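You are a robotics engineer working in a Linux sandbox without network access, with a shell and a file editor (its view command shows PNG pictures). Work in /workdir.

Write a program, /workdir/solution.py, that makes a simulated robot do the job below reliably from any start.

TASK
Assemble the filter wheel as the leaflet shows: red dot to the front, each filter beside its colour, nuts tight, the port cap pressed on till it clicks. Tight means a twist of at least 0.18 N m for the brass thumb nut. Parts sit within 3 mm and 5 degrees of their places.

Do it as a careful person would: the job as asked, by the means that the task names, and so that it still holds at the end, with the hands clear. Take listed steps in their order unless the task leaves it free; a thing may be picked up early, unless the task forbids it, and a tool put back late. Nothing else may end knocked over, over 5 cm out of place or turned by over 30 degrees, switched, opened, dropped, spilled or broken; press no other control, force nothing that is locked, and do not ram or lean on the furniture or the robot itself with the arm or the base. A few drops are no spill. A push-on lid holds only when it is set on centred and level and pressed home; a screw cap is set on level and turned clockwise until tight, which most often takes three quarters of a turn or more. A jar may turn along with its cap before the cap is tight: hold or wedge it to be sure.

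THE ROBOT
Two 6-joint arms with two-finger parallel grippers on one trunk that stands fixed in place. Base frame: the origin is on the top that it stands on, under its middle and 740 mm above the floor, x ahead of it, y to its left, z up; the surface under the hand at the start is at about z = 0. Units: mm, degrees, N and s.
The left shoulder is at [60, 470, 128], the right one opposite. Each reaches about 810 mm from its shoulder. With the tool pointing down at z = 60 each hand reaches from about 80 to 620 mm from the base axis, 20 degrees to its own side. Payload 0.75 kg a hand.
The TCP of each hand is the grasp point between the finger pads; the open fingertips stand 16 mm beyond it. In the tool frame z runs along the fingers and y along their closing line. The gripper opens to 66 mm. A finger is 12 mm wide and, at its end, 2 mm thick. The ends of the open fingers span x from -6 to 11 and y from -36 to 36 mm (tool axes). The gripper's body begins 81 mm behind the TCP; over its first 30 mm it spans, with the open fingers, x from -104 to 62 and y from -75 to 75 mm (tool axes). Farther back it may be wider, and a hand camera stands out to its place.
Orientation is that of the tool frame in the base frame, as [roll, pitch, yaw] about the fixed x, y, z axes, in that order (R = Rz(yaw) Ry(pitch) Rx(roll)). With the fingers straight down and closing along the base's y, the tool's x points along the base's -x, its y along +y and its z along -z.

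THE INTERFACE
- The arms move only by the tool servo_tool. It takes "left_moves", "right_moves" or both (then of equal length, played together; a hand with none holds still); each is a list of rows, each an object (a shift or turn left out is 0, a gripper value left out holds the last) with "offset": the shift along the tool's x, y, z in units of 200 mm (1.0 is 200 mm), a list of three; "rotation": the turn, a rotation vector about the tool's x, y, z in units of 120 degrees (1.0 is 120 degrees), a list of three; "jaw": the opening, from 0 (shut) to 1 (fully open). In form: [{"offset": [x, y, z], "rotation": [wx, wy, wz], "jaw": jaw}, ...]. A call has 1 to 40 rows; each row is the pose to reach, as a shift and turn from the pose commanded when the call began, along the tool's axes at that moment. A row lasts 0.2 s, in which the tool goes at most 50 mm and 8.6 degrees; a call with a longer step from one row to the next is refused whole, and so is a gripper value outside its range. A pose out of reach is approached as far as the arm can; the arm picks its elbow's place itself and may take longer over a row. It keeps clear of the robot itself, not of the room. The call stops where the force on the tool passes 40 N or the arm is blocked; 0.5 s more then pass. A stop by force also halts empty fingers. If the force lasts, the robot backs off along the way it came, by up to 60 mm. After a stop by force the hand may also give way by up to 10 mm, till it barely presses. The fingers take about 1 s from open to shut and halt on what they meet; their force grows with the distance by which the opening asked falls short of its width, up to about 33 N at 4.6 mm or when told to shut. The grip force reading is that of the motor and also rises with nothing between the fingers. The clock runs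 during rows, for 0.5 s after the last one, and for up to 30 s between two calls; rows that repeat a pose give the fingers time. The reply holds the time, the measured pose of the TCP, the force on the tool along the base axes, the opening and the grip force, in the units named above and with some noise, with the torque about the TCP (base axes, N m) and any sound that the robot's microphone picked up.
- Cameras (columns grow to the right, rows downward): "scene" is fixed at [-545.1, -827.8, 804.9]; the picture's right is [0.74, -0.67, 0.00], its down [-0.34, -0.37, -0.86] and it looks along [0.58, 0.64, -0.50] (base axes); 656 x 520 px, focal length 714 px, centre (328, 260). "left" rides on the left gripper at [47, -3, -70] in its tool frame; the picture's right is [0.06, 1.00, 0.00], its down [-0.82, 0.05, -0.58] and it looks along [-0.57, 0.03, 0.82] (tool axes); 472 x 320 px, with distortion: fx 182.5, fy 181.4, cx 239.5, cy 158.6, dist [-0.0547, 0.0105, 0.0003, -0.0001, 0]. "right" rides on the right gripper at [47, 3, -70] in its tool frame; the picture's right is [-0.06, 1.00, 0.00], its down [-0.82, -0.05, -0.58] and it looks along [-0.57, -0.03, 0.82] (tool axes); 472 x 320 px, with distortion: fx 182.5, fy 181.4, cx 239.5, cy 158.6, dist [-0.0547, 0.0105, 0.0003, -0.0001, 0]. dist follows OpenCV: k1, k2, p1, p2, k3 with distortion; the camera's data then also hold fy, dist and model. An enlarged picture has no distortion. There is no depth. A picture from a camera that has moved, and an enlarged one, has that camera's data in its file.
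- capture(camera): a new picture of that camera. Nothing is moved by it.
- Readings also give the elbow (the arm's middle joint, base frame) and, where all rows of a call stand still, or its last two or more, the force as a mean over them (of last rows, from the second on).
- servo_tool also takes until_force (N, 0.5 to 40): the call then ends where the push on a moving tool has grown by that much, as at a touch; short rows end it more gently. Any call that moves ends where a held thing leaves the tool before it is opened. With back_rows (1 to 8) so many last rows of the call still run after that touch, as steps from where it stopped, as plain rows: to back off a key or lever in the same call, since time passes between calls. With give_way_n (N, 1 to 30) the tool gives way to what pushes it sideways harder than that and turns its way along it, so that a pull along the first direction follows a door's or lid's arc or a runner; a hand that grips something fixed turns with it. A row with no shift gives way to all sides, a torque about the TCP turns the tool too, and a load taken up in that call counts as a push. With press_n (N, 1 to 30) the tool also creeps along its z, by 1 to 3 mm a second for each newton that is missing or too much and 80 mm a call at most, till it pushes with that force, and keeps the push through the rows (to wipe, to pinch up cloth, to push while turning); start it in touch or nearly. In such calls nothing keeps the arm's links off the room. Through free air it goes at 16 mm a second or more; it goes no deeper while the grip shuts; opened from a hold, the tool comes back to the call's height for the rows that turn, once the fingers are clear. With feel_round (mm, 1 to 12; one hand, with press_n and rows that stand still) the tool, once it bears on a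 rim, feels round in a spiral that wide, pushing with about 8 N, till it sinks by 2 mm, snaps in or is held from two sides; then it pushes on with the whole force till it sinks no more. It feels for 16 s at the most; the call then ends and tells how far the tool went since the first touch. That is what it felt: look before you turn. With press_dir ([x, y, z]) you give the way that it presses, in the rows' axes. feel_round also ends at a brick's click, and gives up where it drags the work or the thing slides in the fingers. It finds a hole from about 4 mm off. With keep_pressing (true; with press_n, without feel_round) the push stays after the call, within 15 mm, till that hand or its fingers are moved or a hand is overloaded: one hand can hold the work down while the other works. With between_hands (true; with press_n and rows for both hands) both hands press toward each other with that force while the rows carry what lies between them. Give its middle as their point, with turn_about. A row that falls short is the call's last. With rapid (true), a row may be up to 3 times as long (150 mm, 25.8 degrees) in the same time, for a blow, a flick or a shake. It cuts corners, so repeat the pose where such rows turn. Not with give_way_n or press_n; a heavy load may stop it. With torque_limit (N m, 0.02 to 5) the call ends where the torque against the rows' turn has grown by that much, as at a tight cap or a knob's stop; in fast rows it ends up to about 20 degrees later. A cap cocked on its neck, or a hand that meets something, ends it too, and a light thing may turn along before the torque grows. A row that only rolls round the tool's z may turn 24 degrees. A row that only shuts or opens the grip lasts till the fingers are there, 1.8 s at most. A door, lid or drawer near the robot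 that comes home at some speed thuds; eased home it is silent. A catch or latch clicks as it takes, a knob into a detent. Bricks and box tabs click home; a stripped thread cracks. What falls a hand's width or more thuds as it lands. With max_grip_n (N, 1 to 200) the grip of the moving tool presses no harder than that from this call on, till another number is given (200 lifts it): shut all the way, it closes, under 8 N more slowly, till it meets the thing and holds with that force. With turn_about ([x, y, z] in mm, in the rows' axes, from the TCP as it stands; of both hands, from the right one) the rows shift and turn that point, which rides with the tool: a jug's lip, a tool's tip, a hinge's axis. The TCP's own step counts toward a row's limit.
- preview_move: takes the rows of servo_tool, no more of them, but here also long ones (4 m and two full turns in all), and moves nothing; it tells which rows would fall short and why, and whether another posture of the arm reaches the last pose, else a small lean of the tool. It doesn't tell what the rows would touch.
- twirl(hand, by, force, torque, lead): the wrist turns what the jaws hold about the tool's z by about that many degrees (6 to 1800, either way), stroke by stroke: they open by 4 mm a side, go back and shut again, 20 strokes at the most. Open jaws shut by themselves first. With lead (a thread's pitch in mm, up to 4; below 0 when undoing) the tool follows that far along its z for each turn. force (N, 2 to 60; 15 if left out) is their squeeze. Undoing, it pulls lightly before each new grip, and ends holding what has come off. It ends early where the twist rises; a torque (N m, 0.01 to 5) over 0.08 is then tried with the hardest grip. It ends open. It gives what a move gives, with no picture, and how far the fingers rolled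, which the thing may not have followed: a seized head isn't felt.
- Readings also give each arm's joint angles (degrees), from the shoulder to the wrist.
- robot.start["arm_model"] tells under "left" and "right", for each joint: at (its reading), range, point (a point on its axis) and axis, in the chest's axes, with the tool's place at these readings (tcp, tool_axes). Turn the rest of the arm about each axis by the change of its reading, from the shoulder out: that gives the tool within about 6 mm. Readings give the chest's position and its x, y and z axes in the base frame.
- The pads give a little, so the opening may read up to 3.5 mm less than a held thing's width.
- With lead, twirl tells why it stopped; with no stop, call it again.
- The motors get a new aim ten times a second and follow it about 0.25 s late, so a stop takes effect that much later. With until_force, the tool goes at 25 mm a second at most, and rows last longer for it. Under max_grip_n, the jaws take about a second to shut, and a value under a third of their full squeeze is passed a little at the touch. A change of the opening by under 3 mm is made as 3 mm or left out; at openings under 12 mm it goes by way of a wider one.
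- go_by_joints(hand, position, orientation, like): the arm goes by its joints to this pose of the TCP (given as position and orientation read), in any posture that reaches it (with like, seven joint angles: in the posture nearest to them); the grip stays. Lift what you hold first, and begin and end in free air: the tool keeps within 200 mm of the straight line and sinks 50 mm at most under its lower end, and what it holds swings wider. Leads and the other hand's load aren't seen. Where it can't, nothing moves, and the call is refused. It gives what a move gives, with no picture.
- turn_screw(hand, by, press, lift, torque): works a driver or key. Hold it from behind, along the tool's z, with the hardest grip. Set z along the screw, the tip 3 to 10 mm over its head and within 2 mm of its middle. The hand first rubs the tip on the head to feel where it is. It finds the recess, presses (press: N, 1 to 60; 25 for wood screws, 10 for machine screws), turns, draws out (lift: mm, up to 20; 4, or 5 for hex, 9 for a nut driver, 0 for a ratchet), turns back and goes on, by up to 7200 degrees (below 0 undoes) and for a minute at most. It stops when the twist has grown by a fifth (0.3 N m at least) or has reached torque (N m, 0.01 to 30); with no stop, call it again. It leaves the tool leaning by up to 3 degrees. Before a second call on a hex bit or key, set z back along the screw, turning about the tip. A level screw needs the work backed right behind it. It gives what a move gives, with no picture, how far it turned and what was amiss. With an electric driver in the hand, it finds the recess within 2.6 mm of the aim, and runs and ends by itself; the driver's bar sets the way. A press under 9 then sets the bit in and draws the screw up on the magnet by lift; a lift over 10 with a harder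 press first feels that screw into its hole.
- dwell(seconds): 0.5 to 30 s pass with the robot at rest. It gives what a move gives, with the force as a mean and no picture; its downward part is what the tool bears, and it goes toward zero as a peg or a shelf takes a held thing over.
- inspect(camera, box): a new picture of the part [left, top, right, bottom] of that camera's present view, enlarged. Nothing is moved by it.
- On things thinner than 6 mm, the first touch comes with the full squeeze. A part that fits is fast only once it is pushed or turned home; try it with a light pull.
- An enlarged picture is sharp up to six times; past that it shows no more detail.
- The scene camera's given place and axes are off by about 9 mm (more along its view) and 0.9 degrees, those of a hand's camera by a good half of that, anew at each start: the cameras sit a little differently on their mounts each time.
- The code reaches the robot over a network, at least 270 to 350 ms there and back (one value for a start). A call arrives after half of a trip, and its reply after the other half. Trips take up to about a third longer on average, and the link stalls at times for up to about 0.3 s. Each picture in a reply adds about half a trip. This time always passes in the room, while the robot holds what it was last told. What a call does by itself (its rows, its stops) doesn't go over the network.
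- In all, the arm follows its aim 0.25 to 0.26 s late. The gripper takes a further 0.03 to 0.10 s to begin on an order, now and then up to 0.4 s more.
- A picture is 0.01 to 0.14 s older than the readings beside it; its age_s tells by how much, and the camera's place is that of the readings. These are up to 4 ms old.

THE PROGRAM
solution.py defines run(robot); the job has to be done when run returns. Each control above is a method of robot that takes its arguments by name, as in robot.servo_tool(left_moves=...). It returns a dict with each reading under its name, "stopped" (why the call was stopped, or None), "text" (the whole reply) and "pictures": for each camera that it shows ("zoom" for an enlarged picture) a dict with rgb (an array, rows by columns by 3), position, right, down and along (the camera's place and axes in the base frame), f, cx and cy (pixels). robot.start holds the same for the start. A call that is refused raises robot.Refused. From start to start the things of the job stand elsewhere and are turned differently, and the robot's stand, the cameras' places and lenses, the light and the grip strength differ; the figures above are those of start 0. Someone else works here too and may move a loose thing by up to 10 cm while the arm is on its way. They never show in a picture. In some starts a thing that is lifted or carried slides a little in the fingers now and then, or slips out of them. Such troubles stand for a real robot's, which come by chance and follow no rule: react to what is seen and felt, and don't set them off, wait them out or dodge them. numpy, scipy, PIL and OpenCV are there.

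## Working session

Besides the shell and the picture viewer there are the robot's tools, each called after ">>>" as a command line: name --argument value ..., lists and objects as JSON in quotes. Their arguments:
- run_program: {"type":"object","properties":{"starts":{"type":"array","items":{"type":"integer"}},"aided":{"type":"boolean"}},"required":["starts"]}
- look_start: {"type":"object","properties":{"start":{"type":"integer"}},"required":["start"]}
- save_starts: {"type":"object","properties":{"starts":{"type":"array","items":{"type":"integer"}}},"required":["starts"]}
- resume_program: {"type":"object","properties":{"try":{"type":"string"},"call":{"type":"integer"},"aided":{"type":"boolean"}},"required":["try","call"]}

Start 0 reads:
clock: 0.0
left_position: [307.7, 172.1, 241.7]
left_orientation: [179.4, -0.8, 179.7]
left_ft_force: [-0.4, -0.8, -0.6]
left_ft_torque: [-0.01, -0.06, -0.03]
left_finger_gap: 66.0
left_gripper_force: 0.0
left_joint angles: [50.1, 6.2, 0.0, 79.7, 0.2, 95.1, 49.9]
left_elbow: [119.1, 400.1, 420.0]
right_position: [324.3, -138.7, 241.8]
right_orientation: [-179.3, -0.6, -179.8]
right_ft_force: [0.3, 0.3, 0.2]
right_ft_torque: [-0.03, -0.02, 0.01]
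right_finger_gap: 66.0
right_gripper_force: 0.1
right_joint angles: [51.4, 13.8, 0.0, 69.2, 0.0, 97.9, 51.1]
right_elbow: [141.1, -369.1, 404.9]
chest position: [0.2, 0.0, 128.0]
chest axes: [[1.0, -0.0004, 0.0], [0.0004, 1.0, 0.0], [0.0, 0.0, 1.0]]
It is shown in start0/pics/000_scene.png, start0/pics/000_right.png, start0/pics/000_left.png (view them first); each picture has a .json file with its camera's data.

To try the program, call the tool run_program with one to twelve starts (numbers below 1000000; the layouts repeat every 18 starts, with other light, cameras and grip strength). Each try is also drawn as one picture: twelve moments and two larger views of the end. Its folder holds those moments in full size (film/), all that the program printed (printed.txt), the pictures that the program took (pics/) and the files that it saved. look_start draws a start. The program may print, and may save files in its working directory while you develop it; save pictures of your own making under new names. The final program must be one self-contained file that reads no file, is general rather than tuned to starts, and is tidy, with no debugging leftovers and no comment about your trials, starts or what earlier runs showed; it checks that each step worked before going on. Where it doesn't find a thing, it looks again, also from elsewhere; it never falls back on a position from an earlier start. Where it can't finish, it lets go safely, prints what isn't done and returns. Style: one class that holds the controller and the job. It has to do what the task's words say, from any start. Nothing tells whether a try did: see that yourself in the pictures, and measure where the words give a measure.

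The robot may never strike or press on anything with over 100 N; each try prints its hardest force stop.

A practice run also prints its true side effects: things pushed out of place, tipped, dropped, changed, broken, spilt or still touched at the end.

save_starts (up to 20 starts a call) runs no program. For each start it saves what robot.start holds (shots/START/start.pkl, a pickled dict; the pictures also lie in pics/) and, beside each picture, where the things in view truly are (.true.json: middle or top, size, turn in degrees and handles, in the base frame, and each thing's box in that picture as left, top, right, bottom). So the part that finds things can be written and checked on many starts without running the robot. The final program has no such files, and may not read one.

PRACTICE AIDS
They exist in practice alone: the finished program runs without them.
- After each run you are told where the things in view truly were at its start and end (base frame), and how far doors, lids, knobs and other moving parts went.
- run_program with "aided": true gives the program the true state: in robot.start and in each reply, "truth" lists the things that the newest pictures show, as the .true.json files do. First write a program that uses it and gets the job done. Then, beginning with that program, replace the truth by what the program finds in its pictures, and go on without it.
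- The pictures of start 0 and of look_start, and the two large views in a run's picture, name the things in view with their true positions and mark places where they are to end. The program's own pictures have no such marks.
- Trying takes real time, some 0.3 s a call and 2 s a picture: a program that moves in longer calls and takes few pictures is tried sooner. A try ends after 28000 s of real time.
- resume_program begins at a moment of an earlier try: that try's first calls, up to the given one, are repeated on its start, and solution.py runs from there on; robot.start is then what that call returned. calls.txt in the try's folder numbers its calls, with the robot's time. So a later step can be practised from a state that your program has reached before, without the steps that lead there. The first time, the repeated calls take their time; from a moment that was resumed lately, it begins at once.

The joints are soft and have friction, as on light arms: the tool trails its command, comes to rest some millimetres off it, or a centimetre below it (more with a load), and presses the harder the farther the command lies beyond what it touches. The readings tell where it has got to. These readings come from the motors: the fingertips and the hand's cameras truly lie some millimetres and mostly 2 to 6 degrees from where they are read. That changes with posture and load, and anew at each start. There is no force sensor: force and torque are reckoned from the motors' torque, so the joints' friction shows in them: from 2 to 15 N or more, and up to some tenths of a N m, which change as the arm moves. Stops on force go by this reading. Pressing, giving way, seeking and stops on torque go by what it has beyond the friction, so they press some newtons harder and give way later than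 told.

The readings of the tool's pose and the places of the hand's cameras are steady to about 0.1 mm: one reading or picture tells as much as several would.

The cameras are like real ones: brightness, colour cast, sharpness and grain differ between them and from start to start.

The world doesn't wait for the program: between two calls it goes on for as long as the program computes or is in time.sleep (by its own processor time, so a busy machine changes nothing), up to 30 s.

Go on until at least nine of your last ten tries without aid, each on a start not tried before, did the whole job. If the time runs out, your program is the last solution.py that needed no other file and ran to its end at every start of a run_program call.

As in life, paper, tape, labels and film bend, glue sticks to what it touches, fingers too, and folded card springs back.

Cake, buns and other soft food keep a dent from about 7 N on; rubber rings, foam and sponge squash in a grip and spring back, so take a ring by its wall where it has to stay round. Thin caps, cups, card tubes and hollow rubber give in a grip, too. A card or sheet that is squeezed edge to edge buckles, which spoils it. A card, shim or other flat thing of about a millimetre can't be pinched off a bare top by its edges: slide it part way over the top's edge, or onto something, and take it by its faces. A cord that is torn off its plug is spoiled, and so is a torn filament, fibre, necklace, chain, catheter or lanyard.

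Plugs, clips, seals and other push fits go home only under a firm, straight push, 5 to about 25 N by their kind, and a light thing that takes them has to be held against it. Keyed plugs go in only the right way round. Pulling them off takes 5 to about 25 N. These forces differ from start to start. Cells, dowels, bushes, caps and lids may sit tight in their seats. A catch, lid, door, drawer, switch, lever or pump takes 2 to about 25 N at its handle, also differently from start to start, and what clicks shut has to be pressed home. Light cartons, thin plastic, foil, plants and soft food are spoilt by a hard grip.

```bash
cd /workdir; ls -laR . | head -50; cat start0/pics/*.json; nproc; free -g; python3 -V
```

```text
.:
total 16
drwxr-xr-x  4 agent agent 4096 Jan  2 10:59 .
drwxr-xr-x 22 root  root  4096 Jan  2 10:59 ..
drwxr-xr-x  2 agent agent 4096 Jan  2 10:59 pics
drwxr-xr-x  3 agent agent 4096 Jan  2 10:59 start0

./pics:
total 8
drwxr-xr-x 2 agent agent 4096 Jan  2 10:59 .
drwxr-xr-x 4 agent agent 4096 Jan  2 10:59 ..

./start0:
total 12
drwxr-xr-x 3 agent agent 4096 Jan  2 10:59 .
drwxr-xr-x 4 agent agent 4096 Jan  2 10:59 ..
drwxr-xr-x 2 agent agent 4096 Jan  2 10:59 pics

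./start0/pics:
total 936
drwxr-xr-x 2 agent agent   4096 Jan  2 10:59 .
drwxr-xr-x 3 agent agent   4096 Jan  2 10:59 ..
-rw-r--r-- 1 agent agent    271 Jan  1  1970 000_left.json
-rw-r--r-- 1 agent agent 204871 Jan  1  1970 000_left.png
-rw-r--r-- 1 agent agent    275 Jan  1  1970 000_right.json
-rw-r--r-- 1 agent agent 208734 Jan  1  1970 000_right.png
-rw-r--r-- 1 agent agent    197 Jan  1  1970 000_scene.json
-rw-r--r-- 1 agent agent 519148 Jan  1  1970 000_scene.png
{"position": [261.9, 168.2, 311.4], "right": [-0.0559, 0.9983, 0.0109], "down": [0.8248, 0.04, 0.564], "along": [0.5627, 0.0405, -0.8257], "f": 182.5, "cx": 239.5, "cy": 158.6, "fy": 181.4, "dist": [-0.0547, 0.0105, 0.0003, -0.0001, 0], "model": "radial", "age_s": 0.054}{"position": [278.1, -134.6, 311.0], "right": [0.0547, 0.9984, -0.0144], "down": [0.823, -0.037, 0.5669], "along": [0.5655, -0.0429, -0.8237], "f": 182.5, "cx": 239.5, "cy": 158.6, "fy": 181.4, "dist": [-0.0547, 0.0105, 0.0003, -0.0001, 0], "model": "radial", "age_s": 0.054}{"position": [-545.1, -827.8, 804.9], "right": [0.7386, -0.6742, 0.0], "down": [-0.3393, -0.3717, -0.8641], "along": [0.5826, 0.6382, -0.5033], "f": 714.3, "cx": 328.0, "cy": 260.0, "age_s": 0.032}2
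               total        used        free      shared  buff/cache   available
Mem:               3           0           3           0           0           3
Swap:              0           0           0
Python 3.13.15
```

View /workdir/start0/pics/000_scene.png

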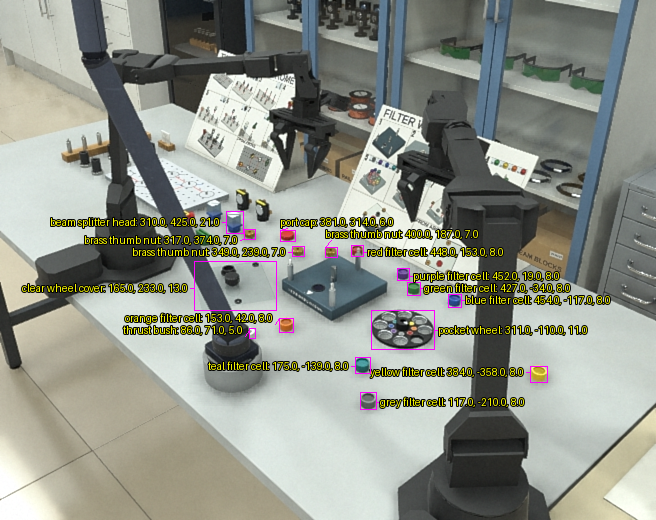

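View /workdir/start0/pics/000_right.png

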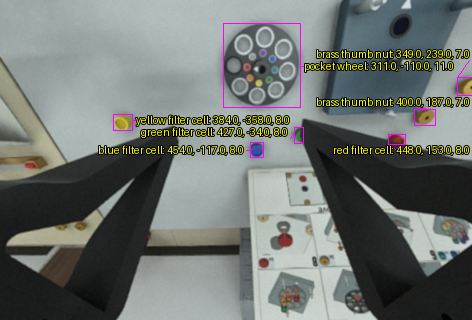

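View /workdir/start0/pics/000_left.png

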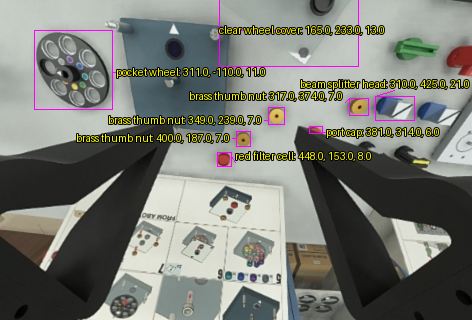

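>>> save_starts --starts '[0,1,2,3,4,5,6,7,8,9,10,11,12,13,14,15,16,17]'

```text
shots/0: start.pkl, pics/000_scene.true.json, pics/000_right.true.json, pics/000_left.true.json
shots/1: start.pkl, pics/000_scene.true.json, pics/000_right.true.json, pics/000_left.true.json
shots/2: start.pkl, pics/000_scene.true.json, pics/000_right.true.json, pics/000_left.true.json
shots/3: start.pkl, pics/000_scene.true.json, pics/000_right.true.json, pics/000_left.true.json
shots/4: start.pkl, pics/000_scene.true.json, pics/000_right.true.json, pics/000_left.true.json
shots/5: start.pkl, pics/000_scene.true.json, pics/000_right.true.json, pics/000_left.true.json
shots/6: start.pkl, pics/000_scene.true.json, pics/000_right.true.json, pics/000_left.true.json
shots/7: start.pkl, pics/000_scene.true.json, pics/000_right.true.json, pics/000_left.true.json
shots/8: start.pkl, pics/000_scene.true.json, pics/000_right.true.json, pics/000_left.true.json
shots/9: start.pkl, pics/000_scene.true.json, pics/000_right.true.json, pics/000_left.true.json
shots/10: start.pkl, pics/000_scene.true.json, pics/000_right.true.json, pics/000_left.true.json
shots/11: start.pkl, pics/000_scene.true.json, pics/000_right.true.json, pics/000_left.true.json
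shots/12: start.pkl, pics/000_scene.true.json, pics/000_right.true.json, pics/000_left.true.json
shots/13: start.pkl, pics/000_scene.true.json, pics/000_right.true.json, pics/000_left.true.json
shots/14: start.pkl, pics/000_scene.true.json, pics/000_right.true.json, pics/000_left.true.json
shots/15: start.pkl, pics/000_scene.true.json, pics/000_right.true.json, pics/000_left.true.json
shots/16: start.pkl, pics/000_scene.true.json, pics/000_right.true.json, pics/000_left.true.json
shots/17: start.pkl, pics/000_scene.true.json, pics/000_right.true.json, pics/000_left.true.json
```

>>> look_start --start 1

```text
clock: 0.0
left_position: [325.9, 135.3, 241.3]
left_orientation: [179.2, -0.6, 179.7]
left_ft_force: [0.1, 0.4, -0.3]
left_ft_torque: [-0.03, 0.02, 0.03]
left_finger_gap: 66.1
left_gripper_force: 0.0
left_joint angles: [51.6, 14.6, 0.0, 68.2, 0.0, 98.2, 51.2]
left_elbow: [143.1, 365.9, 402.9]
right_position: [302.0, -182.8, 263.7]
right_orientation: [-179.4, -0.6, -179.7]
right_ft_force: [0.1, -0.3, -0.4]
right_ft_torque: [-0.01, -0.02, -0.01]
right_finger_gap: 66.1
right_gripper_force: 0.0
right_joint angles: [49.8, 4.2, 0.0, 78.1, 0.1, 98.6, 49.5]
right_elbow: [112.1, -408.0, 423.0]
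chest position: [0.1, 0.1, 128.1]
chest axes: [[1.0, -0.0004, 0.0], [0.0004, 1.0, 0.0], [0.0, 0.0, 1.0]]
pictures: runs/002_start1/pics/000_scene.png, runs/002_start1/pics/000_right.png, runs/002_start1/pics/000_left.png
```

```bash
cd /workdir; cat shots/0/pics/000_scene.true.json; echo; cat shots/0/pics/000_left.true.json | head -50; python3 -c "
import pickle
d=pickle.load(open('shots/0/start.pkl','rb'))
for k,v in d.items():
    if k!='pictures': print(k,':',v)
    else:
        for c,p in v.items(): print(c,{a:(b if a!='rgb' else b.shape) for a,b in p.items()})
"
```

```text
{"time_s": 0.0, "things": [{"name": "thrust bush", "centre": [86.0, 71.0, 5.0], "size": [22.0, 22.0, 10.0], "yaw": 100.0, "tilt": 0, "foot_top_z": [0.0, 10.0], "box": [249, 328, 255, 338]}, {"name": "pocket wheel", "centre": [311.0, -110.0, 11.0], "size": [117.0, 117.0, 22.0], "yaw": -8.0, "tilt": 0, "foot_top_z": [0.0, 22.0], "box": [371, 310, 434, 349]}, {"name": "red filter cell", "centre": [448.0, 153.0, 8.0], "size": [25.0, 25.0, 15.0], "yaw": -43.0, "tilt": 0, "foot_top_z": [0.0, 15.0], "box": [351, 245, 363, 256]}, {"name": "orange filter cell", "centre": [153.0, 42.0, 8.0], "size": [25.0, 25.0, 15.0], "yaw": -167.0, "tilt": 0, "foot_top_z": [0.0, 15.0], "box": [279, 318, 293, 332]}, {"name": "yellow filter cell", "centre": [384.0, -358.0, 8.0], "size": [25.0, 25.0, 15.0], "yaw": 164.0, "tilt": 0, "foot_top_z": [0.0, 15.0], "box": [530, 366, 547, 382]}, {"name": "green filter cell", "centre": [427.0, -34.0, 8.0], "size": [25.0, 25.0, 15.0], "yaw": 69.0, "tilt": 0, "foot_top_z": [0.0, 15.0], "box": [407, 282, 420, 295]}, {"name": "teal filter cell", "centre": [175.0, -139.0, 8.0], "size": [25.0, 25.0, 15.0], "yaw": 147.0, "tilt": 0, "foot_top_z": [0.0, 15.0], "box": [355, 357, 370, 373]},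 {"name": "blue filter cell", "centre": [454.0, -117.0, 8.0], "size": [25.0, 25.0, 15.0], "yaw": -176.0, "tilt": 0, "foot_top_z": [0.0, 15.0], "box": [448, 294, 461, 307]}, {"name": "purple filter cell", "centre": [452.0, 19.0, 8.0], "size": [25.0, 25.0, 15.0], "yaw": 36.0, "tilt": 0, "foot_top_z": [0.0, 15.0], "box": [397, 268, 409, 280]}, {"name": "grey filter cell", "centre": [117.0, -210.0, 8.0], "size": [25.0, 25.0, 15.0], "yaw": 13.0, "tilt": 0, "foot_top_z": [0.0, 15.0], "box": [360, 392, 376, 409]}, {"name": "clear wheel cover", "centre": [165.0, 233.0, 13.0], "size": [148.0, 152.0, 26.0], "yaw": 154.0, "tilt": 0, "foot_top_z": [0.0, 26.0], "box": [194, 261, 276, 310]}, {"name": "brass thumb nut", "centre": [400.0, 187.0, 7.0], "size": [26.0, 26.0, 14.0], "yaw": -99.0, "tilt": 0, "foot_top_z": [0.0, 14.0], "box": [325, 247, 337, 257]}, {"name": "brass thumb nut", "centre": [349.0, 239.0, 7.0], "size": [26.0, 26.0, 14.0], "yaw": -92.0, "tilt": 0, "foot_top_z": [0.0, 14.0], "box": [292, 246, 304, 256]}, {"name": "brass thumb nut", "centre": [317.0, 374.0, 7.0], "size": [26.0, 26.0, 14.0], "yaw": -89.0, "tilt": 0, "foot_top_z": [0.0, 14.0], "box": [244, 229, 255, 239]}, {"name": "port cap", "centre": [381.0, 314.0, 6.0], "size": [34.0, 34.0, 12.0], "yaw": -68.0, "tilt": 0, "foot_top_z": [0.0, 12.0], "box": [280, 230, 295, 241]}, {"name": "beam splitter head", "centre": [310.0, 425.0, 21.0], "size": [30.0, 30.0, 42.0], "yaw": -90.0, "tilt": 0, "foot_top_z": [0.0, 42.0], "box": [226, 211, 243, 233]}]}
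{"time_s": 0.0, "things": [{"name": "thrust bush", "centre": [86.0, 71.0, 5.0], "size": [22.0, 22.0, 10.0], "yaw": 100.0, "tilt": 0, "foot_top_z": [0.0, 10.0]}, {"name": "pocket wheel", "centre": [311.0, -110.0, 11.0], "size": [117.0, 117.0, 22.0], "yaw": -8.0, "tilt": 0, "foot_top_z": [0.0, 22.0], "box": [34, 30, 112, 109]}, {"name": "red filter cell", "centre": [448.0, 153.0, 8.0], "size": [25.0, 25.0, 15.0], "yaw": -43.0, "tilt": 0, "foot_top_z": [0.0, 15.0], "box": [217, 152, 231, 166]}, {"name": "orange filter cell", "centre": [153.0, 42.0, 8.0], "size": [25.0, 25.0, 15.0], "yaw": -167.0, "tilt": 0, "foot_top_z": [0.0, 15.0]}, {"name": "yellow filter cell", "centre": [384.0, -358.0, 8.0], "size": [25.0, 25.0, 15.0], "yaw": 164.0, "tilt": 0, "foot_top_z": [0.0, 15.0]}, {"name": "green filter cell", "centre": [427.0, -34.0, 8.0], "size": [25.0, 25.0, 15.0], "yaw": 69.0, "tilt": 0, "foot_top_z": [0.0, 15.0]}, {"name": "teal filter cell", "centre": [175.0, -139.0, 8.0], "size": [25.0, 25.0, 15.0], "yaw": 147.0, "tilt": 0, "foot_top_z": [0.0, 15.0]}, {"name": "blue filter cell", "centre": [454.0, -117.0, 8.0], "size": [25.0, 25.0, 15.0], "yaw": -176.0, "tilt": 0, "foot_top_z": [0.0, 15.0]}, {"name": "purple filter cell", "centre": [452.0, 19.0, 8.0], "size": [25.0, 25.0, 15.0], "yaw": 36.0, "tilt": 0, "foot_top_z": [0.0, 15.0]}, {"name": "grey filter cell", "centre": [117.0, -210.0, 8.0], "size": [25.0, 25.0, 15.0], "yaw": 13.0, "tilt": 0, "foot_top_z": [0.0, 15.0]}, {"name": "clear wheel cover", "centre": [165.0, 233.0, 13.0], "size": [148.0, 152.0, 26.0], "yaw": 154.0, "tilt": 0, "foot_top_z": [0.0, 26.0], "box": [219, -9, 358, 66]}, {"name": "brass thumb nut", "centre": [400.0, 187.0, 7.0], "size": [26.0, 26.0, 14.0], "yaw": -99.0, "tilt": 0, "foot_top_z": [0.0, 14.0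], "box": [236, 131, 250, 146]}, {"name": "brass thumb nut", "centre": [349.0, 239.0, 7.0], "size": [26.0, 26.0, 14.0], "yaw": -92.0, "tilt": 0, "foot_top_z": [0.0, 14.0], "box": [268, 107, 284, 124]}, {"name": "brass thumb nut", "centre": [317.0, 374.0, 7.0], "size": [26.0, 26.0, 14.0], "yaw": -89.0, "tilt": 0, "foot_top_z": [0.0, 14.0], "box": [349, 98, 368, 115]}, {"name": "port cap", "centre": [381.0, 314.0, 6.0], "size": [34.0, 34.0, 12.0], "yaw": -68.0, "tilt": 0, "foot_top_z": [0.0, 12.0], "box": [309, 126, 322, 133]}, {"name": "beam splitter head", "centre": [310.0, 425.0, 21.0], "size": [30.0, 30.0, 42.0], "yaw": -90.0, "tilt": 0, "foot_top_z": [0.0, 42.0], "box": [375, 96, 414, 120]}]}stopped : None
text : clock: 0.0
left_position: [307.7, 172.1, 241.7]
left_orientation: [179.4, -0.8, 179.7]
left_ft_force: [-0.4, -0.8, -0.6]
left_ft_torque: [-0.01, -0.06, -0.03]
left_finger_gap: 66.0
left_gripper_force: 0.0
left_joint angles: [50.1, 6.2, 0.0, 79.7, 0.2, 95.1, 49.9]
left_elbow: [119.1, 400.1, 420.0]
right_position: [324.3, -138.7, 241.8]
right_orientation: [-179.3, -0.6, -179.8]
right_ft_force: [0.3, 0.3, 0.2]
right_ft_torque: [-0.03, -0.02, 0.01]
right_finger_gap: 66.0
right_gripper_force: 0.1
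right_joint angles: [51.4, 13.8, 0.0, 69.2, 0.0, 97.9, 51.1]
right_elbow: [141.1, -369.1, 404.9]
chest position: [0.2, 0.0, 128.0]
chest axes: [[1.0, -0.0004, 0.0], [0.0004, 1.0, 0.0], [0.0, 0.0, 1.0]]
clock : 0.0
left_position : [307.7, 172.1, 241.7]
left_orientation : [179.4, -0.8, 179.7]
left_ft_force : [-0.4, -0.8, -0.6]
left_ft_torque : [-0.01, -0.06, -0.03]
left_finger_gap : 66.0
left_gripper_force : 0.0
left_joint angles : [50.1, 6.2, 0.0, 79.7, 0.2, 95.1, 49.9]
left_elbow : [119.1, 400.1, 420.0]
right_position : [324.3, -138.7, 241.8]
right_orientation : [-179.3, -0.6, -179.8]
right_ft_force : [0.3, 0.3, 0.2]
right_ft_torque : [-0.03, -0.02, 0.01]
right_finger_gap : 66.0
right_gripper_force : 0.1
right_joint angles : [51.4, 13.8, 0.0, 69.2, 0.0, 97.9, 51.1]
right_elbow : [141.1, -369.1, 404.9]
chest position : [0.2, 0.0, 128.0]
chest axes : [[1.0, -0.0004, 0.0], [0.0004, 1.0, 0.0], [0.0, 0.0, 1.0]]
scene {'position': array([-545.1, -827.8,  804.9]), 'right': array([ 0.7386, -0.6742,  0.    ]), 'down': array([-0.3393, -0.3717, -0.8641]), 'along': array([ 0.5826,  0.6382, -0.5033]), 'f': 714.3, 'cx': 328.0, 'cy': 260.0, 'age_s': 0.032, 'rgb': (520, 656, 3)}
right {'position': array([ 278.1, -134.6,  311. ]), 'right': array([ 0.0547,  0.9984, -0.0144]), 'down': array([ 0.823 , -0.037 ,  0.5669]), 'along': array([ 0.5655, -0.0429, -0.8237]), 'f': 182.5, 'cx': 239.5, 'cy': 158.6, 'fy': 181.4, 'dist': array([-0.0547,  0.0105,  0.0003, -0.0001,  0.    ]), 'model': 'radial', 'age_s': 0.054, 'rgb': (320, 472, 3)}
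left {'position': array([261.9, 168.2, 311.4]), 'right': array([-0.0559,  0.9983,  0.0109]), 'down': array([0.8248, 0.04  , 0.564 ]), 'along': array([ 0.5627,  0.0405, -0.8257]), 'f': 182.5, 'cx': 239.5, 'cy': 158.6, 'fy': 181.4, 'dist': array([-0.0547,  0.0105,  0.0003, -0.0001,  0.    ]), 'model': 'radial', 'age_s': 0.054, 'rgb': (320, 472, 3)}
arm_model : {'left': {'at': [50.15, 6.18, 0.0, 79.72, 0.21, 95.08, 49.85], 'range': [[-175.0, 175.0], [-104.0, 70.0], [0.0, 0.0], [2.0, 178.0], [-175.0, 175.0], [-105.0, 126.0], [-175.0, 175.0]], 'point': [[60.0, 470.0, -48.0], [60.0, 470.0, 0.0], [60.0, 470.0, 0.0], [118.6, 399.7, 291.9], [246.5, 246.6, 306.1], [310.4, 170.0, 313.3], [308.9, 171.2, 208.6]], 'axis': [[0.0, 0.0, -1.0], [0.7677, 0.6408, 0.0], [0.0, 0.0, 0.0], [0.7677, 0.6408, 0.0], [-0.6392, 0.7657, -0.0714], [0.7679, 0.6406, -0.0036], [0.0138, -0.0109, 0.9998]], 'slides': [False, False, False, False, False, False, False], 'tcp': [307.7, 172.2, 113.6], 'tool_axes': [[-0.9999, 0.0046, 0.0131], [0.0047, 0.9999, 0.0108], [-0.013, 0.0109, -0.9999]]}, 'right': {'at': [51.42, 13.83, 0.0, 69.21, 0.02, 97.94, 51.14], 'range': [[-175.0, 175.0], [-104.0, 70.0], [0.0, 0.0], [2.0, 178.0], [-175.0, 175.0], [-105.0, 126.0], [-175.0, 175.0]], 'point': [[60.0, -470.0, -48.0], [60.0, -470.0, 0.0], [60.0, -470.0, 0.0], [140.8, -368.7, 277.1], [264.5, -213.5, 301.4], [326.4, -135.9, 313.5], [325.3, -137.3, 208.8]], 'axis': [[0.0, 0.0, 1.0], [-0.7818, 0.6235, 0.0], [0.0, 0.0, 0.0], [-0.7818, 0.6235, 0.0], [0.6189, 0.776, 0.1213], [-0.7818, 0.6235, 0.0003], [-0.0108, -0.013, -0.9999]], 'slides': [False, False, False, False, False, False, False], 'tcp': [324.4, -138.5, 113.8], 'tool_axes': [[-0.9999, -0.0042, 0.01], [-0.0043, 0.9999, -0.013], [-0.01, -0.013, -0.9999]]}}
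```

View /workdir/runs/002_start1/pics/000_scene.png

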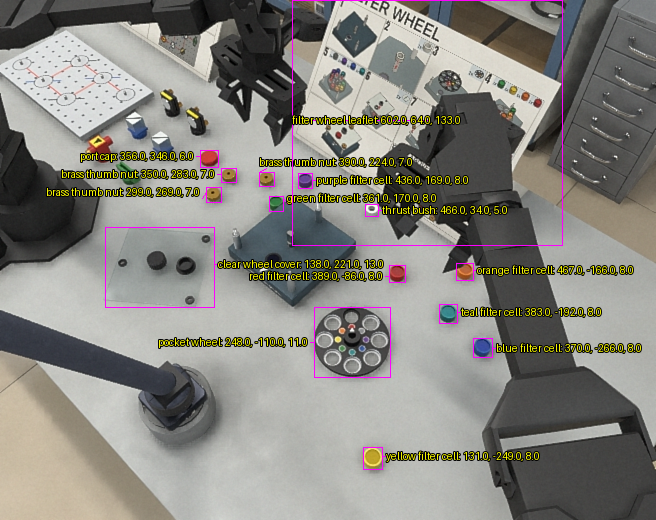

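```bash
cd /workdir; python3 - <<'E'
import json,pickle,numpy as np
for s in range(18):
    d=pickle.load(open(f'shots/{s}/start.pkl','rb'))
    p=d['pictures']['scene']
    print(s,p['position'],p['along'],p['f'],d['pictures']['left']['f'],d['left_position'],d['right_position'],d['chest position'])
    T={}
    for c in ['scene','left','right']:
        for t in json.load(open(f'shots/{s}/pics/000_{c}.true.json'))['things']:
            T[(t['name'],tuple(t['centre']))]=t
    print('   ',[(t['name'].replace(' filter cell','').replace('brass thumb ',''),int(t['centre'][0]),int(t['centre'][1]),int(t['yaw'])) for t in T.values()])
E
cat > solution.py <<'E'
import numpy as np
def run(robot):
    print(robot.start['text'])
    r=robot.inspect(camera='scene',box=[290,0,570,245]); print(r['text'])
    r=robot.inspect(camera='scene',box=[300,0,440,110])
    r=robot.inspect(camera='scene',box=[220,190,370,310])
    r=robot.inspect(camera='scene',box=[300,295,400,385])
    r=robot.inspect(camera='scene',box=[100,220,220,315])
    r=robot.inspect(camera='left',box=[80,160,330,320]); print(r['text']); print({k:v for k,v in r['pictures']['zoom'].items() if k!='rgb'},r['pictures']['zoom']['rgb'].shape)
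    r=robot.inspect(camera='right',box=[230,160,472,320])
E
```

```text
0 [-545.1 -827.8  804.9] [ 0.5826  0.6382 -0.5033] 714.3 182.5 [307.7, 172.1, 241.7] [324.3, -138.7, 241.8] [0.2, 0.0, 128.0]
    [('thrust bush', 86, 71, 100), ('pocket wheel', 311, -110, -8), ('red', 448, 153, -43), ('orange', 153, 42, -167), ('yellow', 384, -358, 164), ('green', 427, -34, 69), ('teal', 175, -139, 147), ('blue', 454, -117, -176), ('purple', 452, 19, 36), ('grey', 117, -210, 13), ('clear wheel cover', 165, 233, 154), ('nut', 400, 187, -99), ('nut', 349, 239, -92), ('nut', 317, 374, -89), ('port cap', 381, 314, -68), ('beam splitter head', 310, 425, -90)]
1 [ -84.7 -365.3  824.4] [ 0.4188  0.38   -0.8248] 593.9 182.5 [325.9, 135.3, 241.3] [302.0, -182.8, 263.7] [0.1, 0.1, 128.1]
    [('thrust bush', 466, 34, -103), ('pocket wheel', 248, -110, 132), ('red', 389, -86, -80), ('orange', 467, -166, 99), ('yellow', 131, -249, 106), ('green', 361, 170, 172), ('teal', 383, -192, -151), ('blue', 370, -266, 175), ('purple', 436, 169, -116), ('grey', 456, -237, -118), ('clear wheel cover', 138, 221, 37), ('nut', 350, 283, -98), ('nut', 390, 224, -119), ('nut', 299, 269, -89), ('port cap', 356, 346, -115), ('filter wheel leaflet', 602, 64, -91)]
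2 [ -60.  -431.4  920.4] [ 0.3636  0.387  -0.8474] 586.3 182.5 [288.6, 8.2, 241.1] [428.8, -417.4, 242.6] [-0.1, -0.3, 127.9]
    [('thrust bush', 458, -275, 46), ('pocket wheel', 168, -95, -42), ('red', 586, -174, 51), ('orange', 336, -162, -132), ('yellow', 269, -316, 51), ('green', 389, -314, 2), ('teal', 185, -226, 89), ('blue', 459, -218, 18), ('purple', 117, 30, 126), ('grey', 392, -209, 66), ('clear wheel cover', 191, 244, 24), ('nut', 457, 59, -56), ('nut', 456, 186, -127), ('nut', 356, 219, 89), ('port cap', 378, 358, -107), ('new flashlamp', 460, -640, 90)]
3 [119.5 836.7 498.5] [ 0.1607 -0.879  -0.4489] 679.6 182.5 [273.8, 92.7, 287.7] [316.7, -154.7, 242.0] [-0.1, 0.0, 128.0]
    [('thrust bush', 459, -274, 119), ('pocket wheel', 306, -140, -75), ('red', 156, 90, -16), ('orange', 186, -274, 29), ('yellow', 300, -341, 7), ('green', 389, -245, -149), ('teal', 553, -215, -48), ('blue', 442, -129, 149), ('purple', 453, 21, 68), ('grey', 452, 99, 84), ('clear wheel cover', 137, 241, -167), ('nut', 283, 179, -7), ('nut', 270, 295, 41), ('nut', 418, 367, -75), ('port cap', 428, 230, -118), ('filter wheel leaflet', 599, 75, -90)]
4 [-150.3 -503.7  786.6] [ 0.4901  0.4819 -0.7264] 652.7 182.5 [330.9, 121.1, 241.2] [342.5, -238.4, 242.2] [0.1, 0.1, 128.0]
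    [('thrust bush', 400, -164, 132), ('pocket wheel', 225, -92, -43), ('red', 442, -47, 81), ('orange', 339, -368, 153), ('yellow', 121, -221, -130), ('green', 355, -42, 26), ('teal', 369, -264, 15), ('blue', 201, -248, -100), ('purple', 169, 29, 88), ('grey', 371, 166, 161), ('clear wheel cover', 235, 269, -93), ('nut', 425, 166, -38), ('nut', 358, 293, -61), ('nut', 454, 348, -116), ('port cap', 370, 360, -59), ('filter wheel leaflet', 599, 75, -90)]
5 [-406.6 -625.3 1028.1] [ 0.5524  0.4657 -0.6913] 714.3 182.5 [269.6, 102.3, 290.1] [329.7, -124.3, 241.2] [-0.0, 0.0, 128.1]
    [('thrust bush', 548, -150, 113), ('pocket wheel', 252, -146, -32), ('red', 480, -329, -50), ('orange', 200, 23, 14), ('yellow', 371, -207, 59), ('green', 367, -94, -138), ('teal', 425, 115, 99), ('blue', 466, 47, -99), ('purple', 437, -255, 14), ('grey', 365, -259, -89), ('clear wheel cover', 98, 183, 87), ('nut', 321, 241, 177), ('nut', 410, 208, -76), ('nut', 342, 359, -61), ('port cap', 430, 341, -73), ('filter wheel leaflet', 601, 122, -90)]
6 [-230.8  464.4  934.6] [ 0.3852 -0.5345 -0.7523] 675.7 182.5 [396.8, 469.7, 294.9] [298.0, -358.2, 301.6] [-0.0, -0.0, 128.0]
    [('thrust bush', 318, -403, 159), ('pocket wheel', 289, -253, -165), ('red', 446, -291, -171), ('orange', 87, -238, -10), ('yellow', 400, -288, -179), ('green', 271, -395, 148), ('teal', 87, -161, 173), ('blue', 442, -105, 37), ('purple', 432, -28, 21), ('grey', 170, -137, -96), ('clear wheel cover', 167, 178, -105), ('nut', 415, 72, 13), ('nut', 363, 154, -117), ('nut', 349, 269, -104), ('port cap', 447, 173, -63), ('mirror head', 396, 405, -90)]
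7 [-195.8  634.9  879.2] [ 0.4607 -0.5842 -0.6682] 585.6 182.5 [396.2, 469.4, 239.1] [331.3, -306.7, 242.6] [-0.1, -0.1, 127.9]
    [('thrust bush', 492, -393, 82), ('pocket wheel', 179, -180, -52), ('red', 392, -176, 48), ('orange', 137, -334, 19), ('yellow', 430, -252, -161), ('green', 159, 59, -111), ('teal', 223, -368, -132), ('blue', 440, -35, 53), ('purple', 341, -374, -175), ('grey', 390, 79, -129), ('clear wheel cover', 270, 175, -92), ('nut', 423, 26, 132), ('nut', 457, 120, -106), ('nut', 424, 223, -77), ('port cap', 407, 173, -98), ('mirror head', 396, 405, -90)]
8 [-258.3  983.4 1366.1] [ 0.3243 -0.5738 -0.7521] 714.3 182.5 [272.6, 94.2, 279.8] [302.4, -180.4, 241.6] [0.0, -0.1, 128.0]
    [('thrust bush', 312, -246, -178), ('pocket wheel', 152, -82, 95), ('red', 101, 123, 108), ('orange', 301, -155, 50), ('yellow', 551, -189, -151), ('green', 311, -64, 36), ('teal', 486, -177, -111), ('blue', 207, -201, -179), ('purple', 131, -242, -100), ('grey', 391, -103, -136), ('clear wheel cover', 163, 265, 51), ('nut', 423, 148, 49), ('nut', 348, 317, -63), ('nut', 340, 255, -126), ('port cap', 441, 333, -122), ('filter wheel leaflet', 599, 75, -90)]
9 [-209.3 -735.3 1197.8] [ 0.3407  0.4573 -0.8215] 714.3 182.5 [348.5, 53.0, 240.4] [333.8, -251.0, 270.3] [0.1, -0.2, 127.9]
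    [('thrust bush', 127, -57, 62), ('pocket wheel', 219, -314, -51), ('red', 188, -190, -37), ('orange', 367, -327, 137), ('yellow', 557, -402, 86), ('green', 483, -381, -5), ('teal', 429, -150, 40), ('blue', 181, -464, 171), ('purple', 433, -271, 179), ('grey', 435, 4, 150), ('clear wheel cover', 226, 64, 175), ('nut', 340, -17, 138), ('nut', 378, 46, -77), ('nut', 354, 149, -71), ('port cap', 418, 131, -103), ('beam splitter head', 310, 225, -90)]
10 [ -60.7  196.5 1055.5] [ 0.3843 -0.2018 -0.9009] 658.1 182.5 [336.1, 106.3, 240.8] [302.5, -181.8, 242.1] [0.2, 0.1, 128.1]
    [('thrust bush', 102, -183, 29), ('pocket wheel', 233, -99, 144), ('red', 469, -314, -102), ('orange', 534, -190, -27), ('yellow', 460, -195, -95), ('green', 398, -160, 27), ('teal', 144, -258, 16), ('blue', 284, -222, 14), ('purple', 342, -233, 75), ('grey', 427, 49, -75), ('clear wheel cover', 243, 289, -171), ('nut', 464, 114, -113), ('nut', 366, 263, -91), ('nut', 457, 360, -89), ('port cap', 440, 223, -114), ('filter wheel leaflet', 601, 77, -90)]
11 [  64.5  346.3 1031. ] [ 0.1684 -0.351  -0.9211] 675.1 182.5 [343.5, 80.0, 241.0] [322.2, -143.0, 241.8] [-0.1, -0.1, 128.0]
    [('thrust bush', 396, -178, 179), ('pocket wheel', 186, -110, -20), ('red', 409, -103, -114), ('orange', 442, -197, -178), ('yellow', 297, -107, -142), ('green', 182, 97, 83), ('teal', 305, -213, 170), ('blue', 445, -25, 161), ('purple', 502, -236, 153), ('grey', 106, 80, -147), ('clear wheel cover', 169, 232, -37), ('nut', 416, 163, 83), ('nut', 310, 247, -68), ('nut', 395, 294, -86), ('port cap', 364, 232, -105), ('filter wheel leaflet', 600, 76, -90)]
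12 [-113.2  593.1  938.8] [ 0.3877 -0.5903 -0.708 ] 643.1 182.5 [300.8, 470.5, 324.7] [298.9, -329.9, 338.3] [0.2, -0.0, 128.0]
    [('thrust bush', 443, -183, 15), ('pocket wheel', 206, -218, -168), ('red', 523, -455, 67), ('orange', 563, -341, 84), ('yellow', 345, -198, 4), ('green', 325, -321, 131), ('teal', 249, -323, 114), ('blue', 429, -51, -38), ('purple', 404, -251, -83), ('grey', 137, -58, -173), ('clear wheel cover', 229, 100, -49), ('nut', 399, 81, -30), ('nut', 412, 135, 4), ('nut', 497, 176, -69), ('port cap', 465, 90, -98), ('beam splitter head', 310, 355, -90)]
13 [-81.  478.  934.3] [ 0.3762 -0.5481 -0.747 ] 714.3 182.5 [300.8, 470.5, 324.1] [278.1, -312.8, 332.3] [-0.0, 0.1, 128.1]
    [('thrust bush', 451, -287, 159), ('pocket wheel', 241, -302, -120), ('red', 392, -445, 102), ('orange', 380, -306, 43), ('yellow', 410, -82, -158), ('green', 297, -498, -4), ('teal', 483, -342, 168), ('blue', 424, -221, 156), ('purple', 171, -113, -49), ('grey', 372, 77, 104), ('clear wheel cover', 205, 83, 81), ('nut', 351, 4, -27), ('nut', 350, 126, -77), ('nut', 404, 145, -109), ('port cap', 424, 3, 82), ('beam splitter head', 310, 305, -90)]
14 [-132.  -375.2  880.6] [ 0.4507  0.3489 -0.8216] 638.4 182.5 [325.4, 134.6, 241.1] [305.8, -177.0, 274.5] [0.1, -0.0, 127.9]
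    [('thrust bush', 156, 68, 72), ('pocket wheel', 200, -101, -58), ('red', 372, -167, 134), ('orange', 408, -282, -35), ('yellow', 35, -90, 90), ('green', 353, -222, 163), ('teal', 428, -70, 52), ('blue', 485, -228, 117), ('purple', 419, 71, -47), ('grey', 250, -249, 178), ('clear wheel cover', 257, 290, 5), ('nut', 456, 207, -117), ('nut', 418, 275, -92), ('nut', 374, 216, 117), ('port cap', 424, 326, -88), ('filter wheel leaflet', 600, 77, -90)]
15 [  33.3   82.2 1061.4] [ 0.1815 -0.086  -0.9796] 634.1 182.5 [329.1, 126.8, 275.5] [320.7, -145.5, 241.9] [-0.1, 0.0, 128.0]
    [('thrust bush', 342, -210, -57), ('pocket wheel', 149, -66, 177), ('red', 405, -169, -105), ('orange', 307, -313, -143), ('yellow', 533, -164, 61), ('green', 379, 219, 30), ('teal', 170, 46, 122), ('blue', 403, 7, 110), ('purple', 377, -314, -31), ('grey', 294, 198, -126), ('clear wheel cover', 142, 254, 40), ('nut', 411, 133, 63), ('nut', 344, 280, -72), ('nut', 426, 369, -67), ('port cap', 462, 309, -91), ('filter wheel leaflet', 597, 95, -91)]
16 [-477.9  700.8 1004.1] [ 0.5595 -0.5005 -0.6607] 714.3 182.5 [281.8, 58.7, 266.5] [311.1, -166.4, 291.1] [0.0, 0.1, 128.1]
    [('thrust bush', 289, -251, 158), ('pocket wheel', 261, -86, 4), ('red', 359, -86, -158), ('orange', 171, 41, -101), ('yellow', 466, -174, -128), ('green', 230, -203, -97), ('teal', 366, -303, -123), ('blue', 361, -143, 94), ('grey', 420, -117, 116), ('clear wheel cover', 238, 287, -88), ('nut', 426, 211, -43), ('nut', 359, 202, -116), ('nut', 457, 358, -18), ('port cap', 393, 291, -100), ('filter wheel leaflet', 605, 103, -90), ('beam splitter head', 310, 425, -90)]
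17 [ -40.1  672.4 1134.7] [ 0.2619 -0.4983 -0.8265] 714.3 182.5 [315.2, 159.3, 268.5] [320.6, -146.2, 241.5] [-0.0, -0.1, 127.8]
    [('thrust bush', 430, 81, 72), ('pocket wheel', 151, -53, -21), ('red', 314, -357, 102), ('orange', 366, -108, 43), ('yellow', 232, -260, -81), ('green', 385, -54, -63), ('teal', 382, -304, 98), ('blue', 326, -171, -162), ('purple', 466, -189, 140), ('grey', 465, -95, 23), ('clear wheel cover', 106, 218, 58), ('nut', 453, 127, -99), ('nut', 347, 318, -104), ('nut', 455, 218, -106), ('port cap', 371, 239, -87), ('filter wheel leaflet', 599, 75, -90)]
```

>>> run_program --starts '[1]'

```text
start 1: the program ran to its end; ended at 4 s after 7 calls; force stops 0; side effects: none; picture: runs/003_start1/film.png
truly, at the start (base frame, mm): thrust bush middle [466.0, 34.0, 5.0], turned -103.0 degrees; pocket wheel middle [248.0, -110.0, 11.0], turned 132.0 degrees; red filter cell middle [389.0, -86.0, 8.0], turned -80.0 degrees; orange filter cell middle [467.0, -166.0, 8.0], turned 99.0 degrees; yellow filter cell middle [131.0, -249.0, 8.0], turned 106.0 degrees; green filter cell middle [361.0, 170.0, 8.0], turned 172.0 degrees; teal filter cell middle [383.0, -192.0, 8.0], turned -151.0 degrees; blue filter cell middle [370.0, -266.0, 8.0], turned 175.0 degrees; purple filter cell middle [436.0, 169.0, 8.0], turned -116.0 degrees; grey filter cell middle [456.0, -237.0, 8.0], turned -118.0 degrees; clear wheel cover middle [138.0, 221.0, 13.0], turned 37.0 degrees; brass thumb nut middle [350.0, 283.0, 7.0], turned -98.0 degrees; brass thumb nut middle [390.0, 224.0, 7.0], turned -119.0 degrees; brass thumb nut middle [299.0, 269.0, 7.0], turned -89.0 degrees; port cap middle [356.0, 346.0, 6.0], turned -115.0 degrees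; filter wheel leaflet middle [602.0, 64.0, 133.0], turned -91.0 degrees
truly, at the end (base frame, mm): thrust bush middle [466.0, 34.0, 5.0], turned -103.0 degrees; pocket wheel middle [248.0, -110.0, 11.0], turned 132.0 degrees; red filter cell middle [389.0, -86.0, 8.0], turned -80.0 degrees; orange filter cell middle [467.0, -166.0, 8.0], turned 99.0 degrees; yellow filter cell middle [131.0, -249.0, 8.0], turned 106.0 degrees; green filter cell middle [361.0, 170.0, 8.0], turned 172.0 degrees; teal filter cell middle [383.0, -192.0, 8.0], turned -151.0 degrees; blue filter cell middle [370.0, -266.0, 8.0], turned 175.0 degrees; purple filter cell middle [436.0, 169.0, 8.0], turned -116.0 degrees; grey filter cell middle [456.0, -237.0, 8.0], turned -118.0 degrees; clear wheel cover middle [138.0, 221.0, 13.0], turned 37.0 degrees; brass thumb nut middle [350.0, 283.0, 7.0], turned -98.0 degrees; brass thumb nut middle [390.0, 224.0, 7.0], turned -119.0 degrees; brass thumb nut middle [299.0, 269.0, 7.0], turned -89.0 degrees; port cap middle [356.0, 346.0, 6.0], turned -115.0 degrees; filter wheel leaflet middle [602.0, 64.0, 133.0], turned -91.0 degrees
clock: 0.0
left_position: [325.9, 135.3, 241.3]
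left_orientation: [179.2, -0.6, 179.7]
left_ft_force: [0.1, 0.4, -0.3]
left_ft_torque: [-0.03, 0.02, 0.03]
left_finger_gap: 66.1
left_gripper_force: 0.0
left_joint angles: [51.6, 14.6, 0.0, 68.2, 0.0, 98.2, 51.2]
left_elbow: [143.1, 365.9, 402.9]
right_position: [302.0, -182.8, 263.7]
right_orientation: [-179.4, -0.6, -179.7]
right_ft_force: [0.1, -0.3, -0.4]
right_ft_torque: [-0.01, -0.02, -0.01]
right_finger_gap: 66.1
right_gripper_force: 0.0
right_joint angles: [49.8, 4.2, 0.0, 78.1, 0.1, 98.6, 49.5]
right_elbow: [112.1, -408.0, 423.0]
chest position: [0.1, 0.1, 128.1]
chest axes: [[1.0, -0.0004, 0.0], [0.0004, 1.0, 0.0], [0.0, 0.0, 1.0]]
2.12 times; it has an f, cx and cy of its own
1.78 times; it has an f, cx and cy of its own
{'position': array([279.6, 131.4, 310.9]), 'right': array([-0.0542,  0.9984,  0.0178]), 'down': array([0.824 , 0.0347, 0.5656]), 'along': array([ 0.5641,  0.0452, -0.8246]), 'f': 324.6, 'cx': 302.7, 'cy': 5.0, 'age_s': 0.057} (319, 472, 3)
```

```bash
cd /workdir; ls runs/003_start1 runs/003_start1/pics; cat runs/003_start1/calls.txt
```

```text
runs/003_start1:
calls.txt
film
film.png
pics
printed.txt
solution.py

runs/003_start1/pics:
000_left.json
000_left.png
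000_right.json
000_right.png
000_scene.json
000_scene.png
001_zoom.json
001_zoom.png
002_zoom.json
002_zoom.png
003_zoom.json
003_zoom.png
004_zoom.json
004_zoom.png
005_zoom.json
005_zoom.png
006_zoom.json
006_zoom.png
007_zoom.json
007_zoom.png
1 0.3 s inspect
2 0.8 s inspect
3 1.6 s inspect
4 2.1 s inspect
5 2.6 s inspect
6 3.2 s inspect
7 3.8 s inspect
```

View /workdir/runs/003_start1/pics/001_zoom.png

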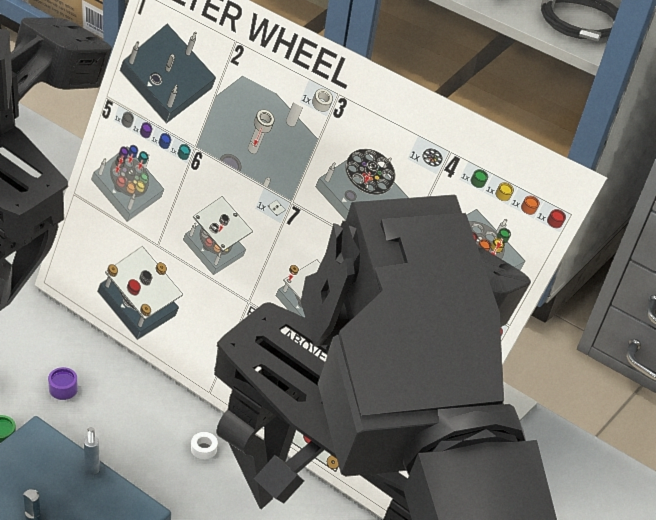

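View /workdir/runs/003_start1/pics/003_zoom.png

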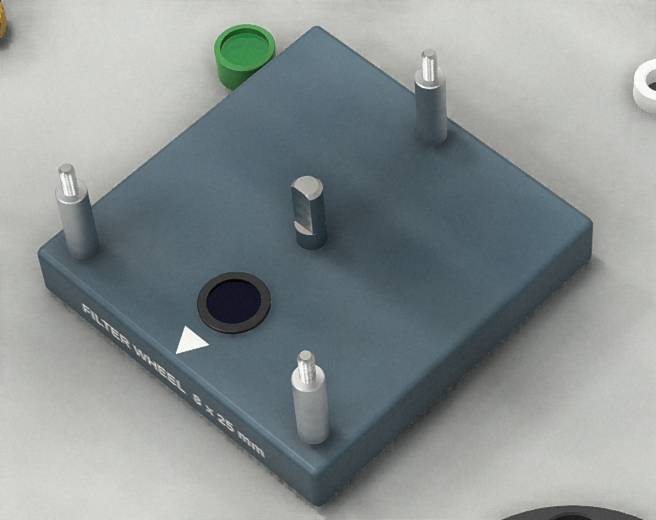

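View /workdir/runs/003_start1/pics/004_zoom.png

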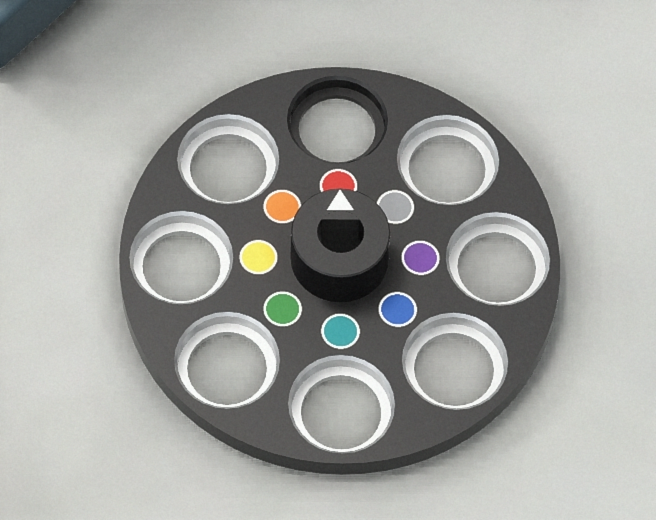

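View /workdir/runs/003_start1/pics/005_zoom.png

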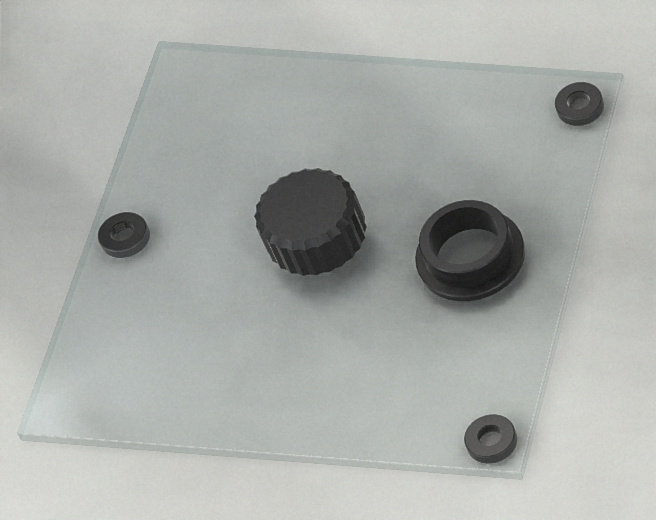

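View /workdir/runs/003_start1/pics/006_zoom.png

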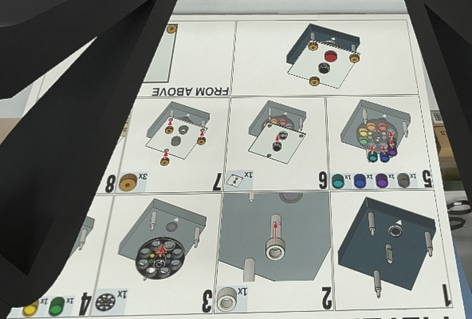

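```bash
cd /workdir; cat > solution.py <<'E'
import numpy as np, os, sys
from scipy.spatial.transform import Rotation as Rot
def pose(r,h):
    return np.array(r[h+'_position']), Rot.from_euler('xyz',r[h+'_orientation'],degrees=True).as_matrix()
class C:
    def __init__(s,robot):
        s.robot=robot; s.r=robot.start
        s.cmd={h:pose(s.r,h) for h in ('left','right')}
    def go(s,h,p,R,jaw=None):
        p0,R0=s.cmd[h]
        d=R0.T@(np.array(p)-p0); w=Rot.from_matrix(R0.T@R).as_rotvec(degrees=True)
        n=int(max(np.ceil(np.linalg.norm(d)/40),np.ceil(np.linalg.norm(w)/8),1))
        rows=[dict(offset=list(d*(i+1)/n/200),rotation=list(w*(i+1)/n/120)) for i in range(n)]
        if jaw is not None:
            for x in rows: x['jaw']=jaw
        s.r=s.robot.servo_tool(**{h+'_moves':rows})
        s.cmd[h]=(np.array(p,float),R)
        print(h,p,s.r['text'],list(s.r.get('pictures',{}).keys()))
def run(robot):
    print(os.getcwd(),os.listdir('.'),os.path.exists('/workdir/shots'))
    c=C(robot)
    D=np.diag([-1.,1,-1])
    c.go('left',[300,330,260],D)
    c.go('right',[300,-330,260],D)
    for b in ([300,0,440,110],[400,20,570,150],[290,70,430,190],[380,110,540,245]):
        robot.inspect(camera='scene',box=b)
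    c.go('right',[400,40,200],Rot.from_euler('y',-25,degrees=True).as_matrix()@D)
    r=robot.capture(camera='right'); print(r['text'])
    for b in ([140,60,240,140],[220,60,330,140],[140,120,240,200],[220,120,330,200],[140,180,240,260],[220,180,330,260]):
        robot.inspect(camera='right',box=b)
E
```

```text
(no output)
```

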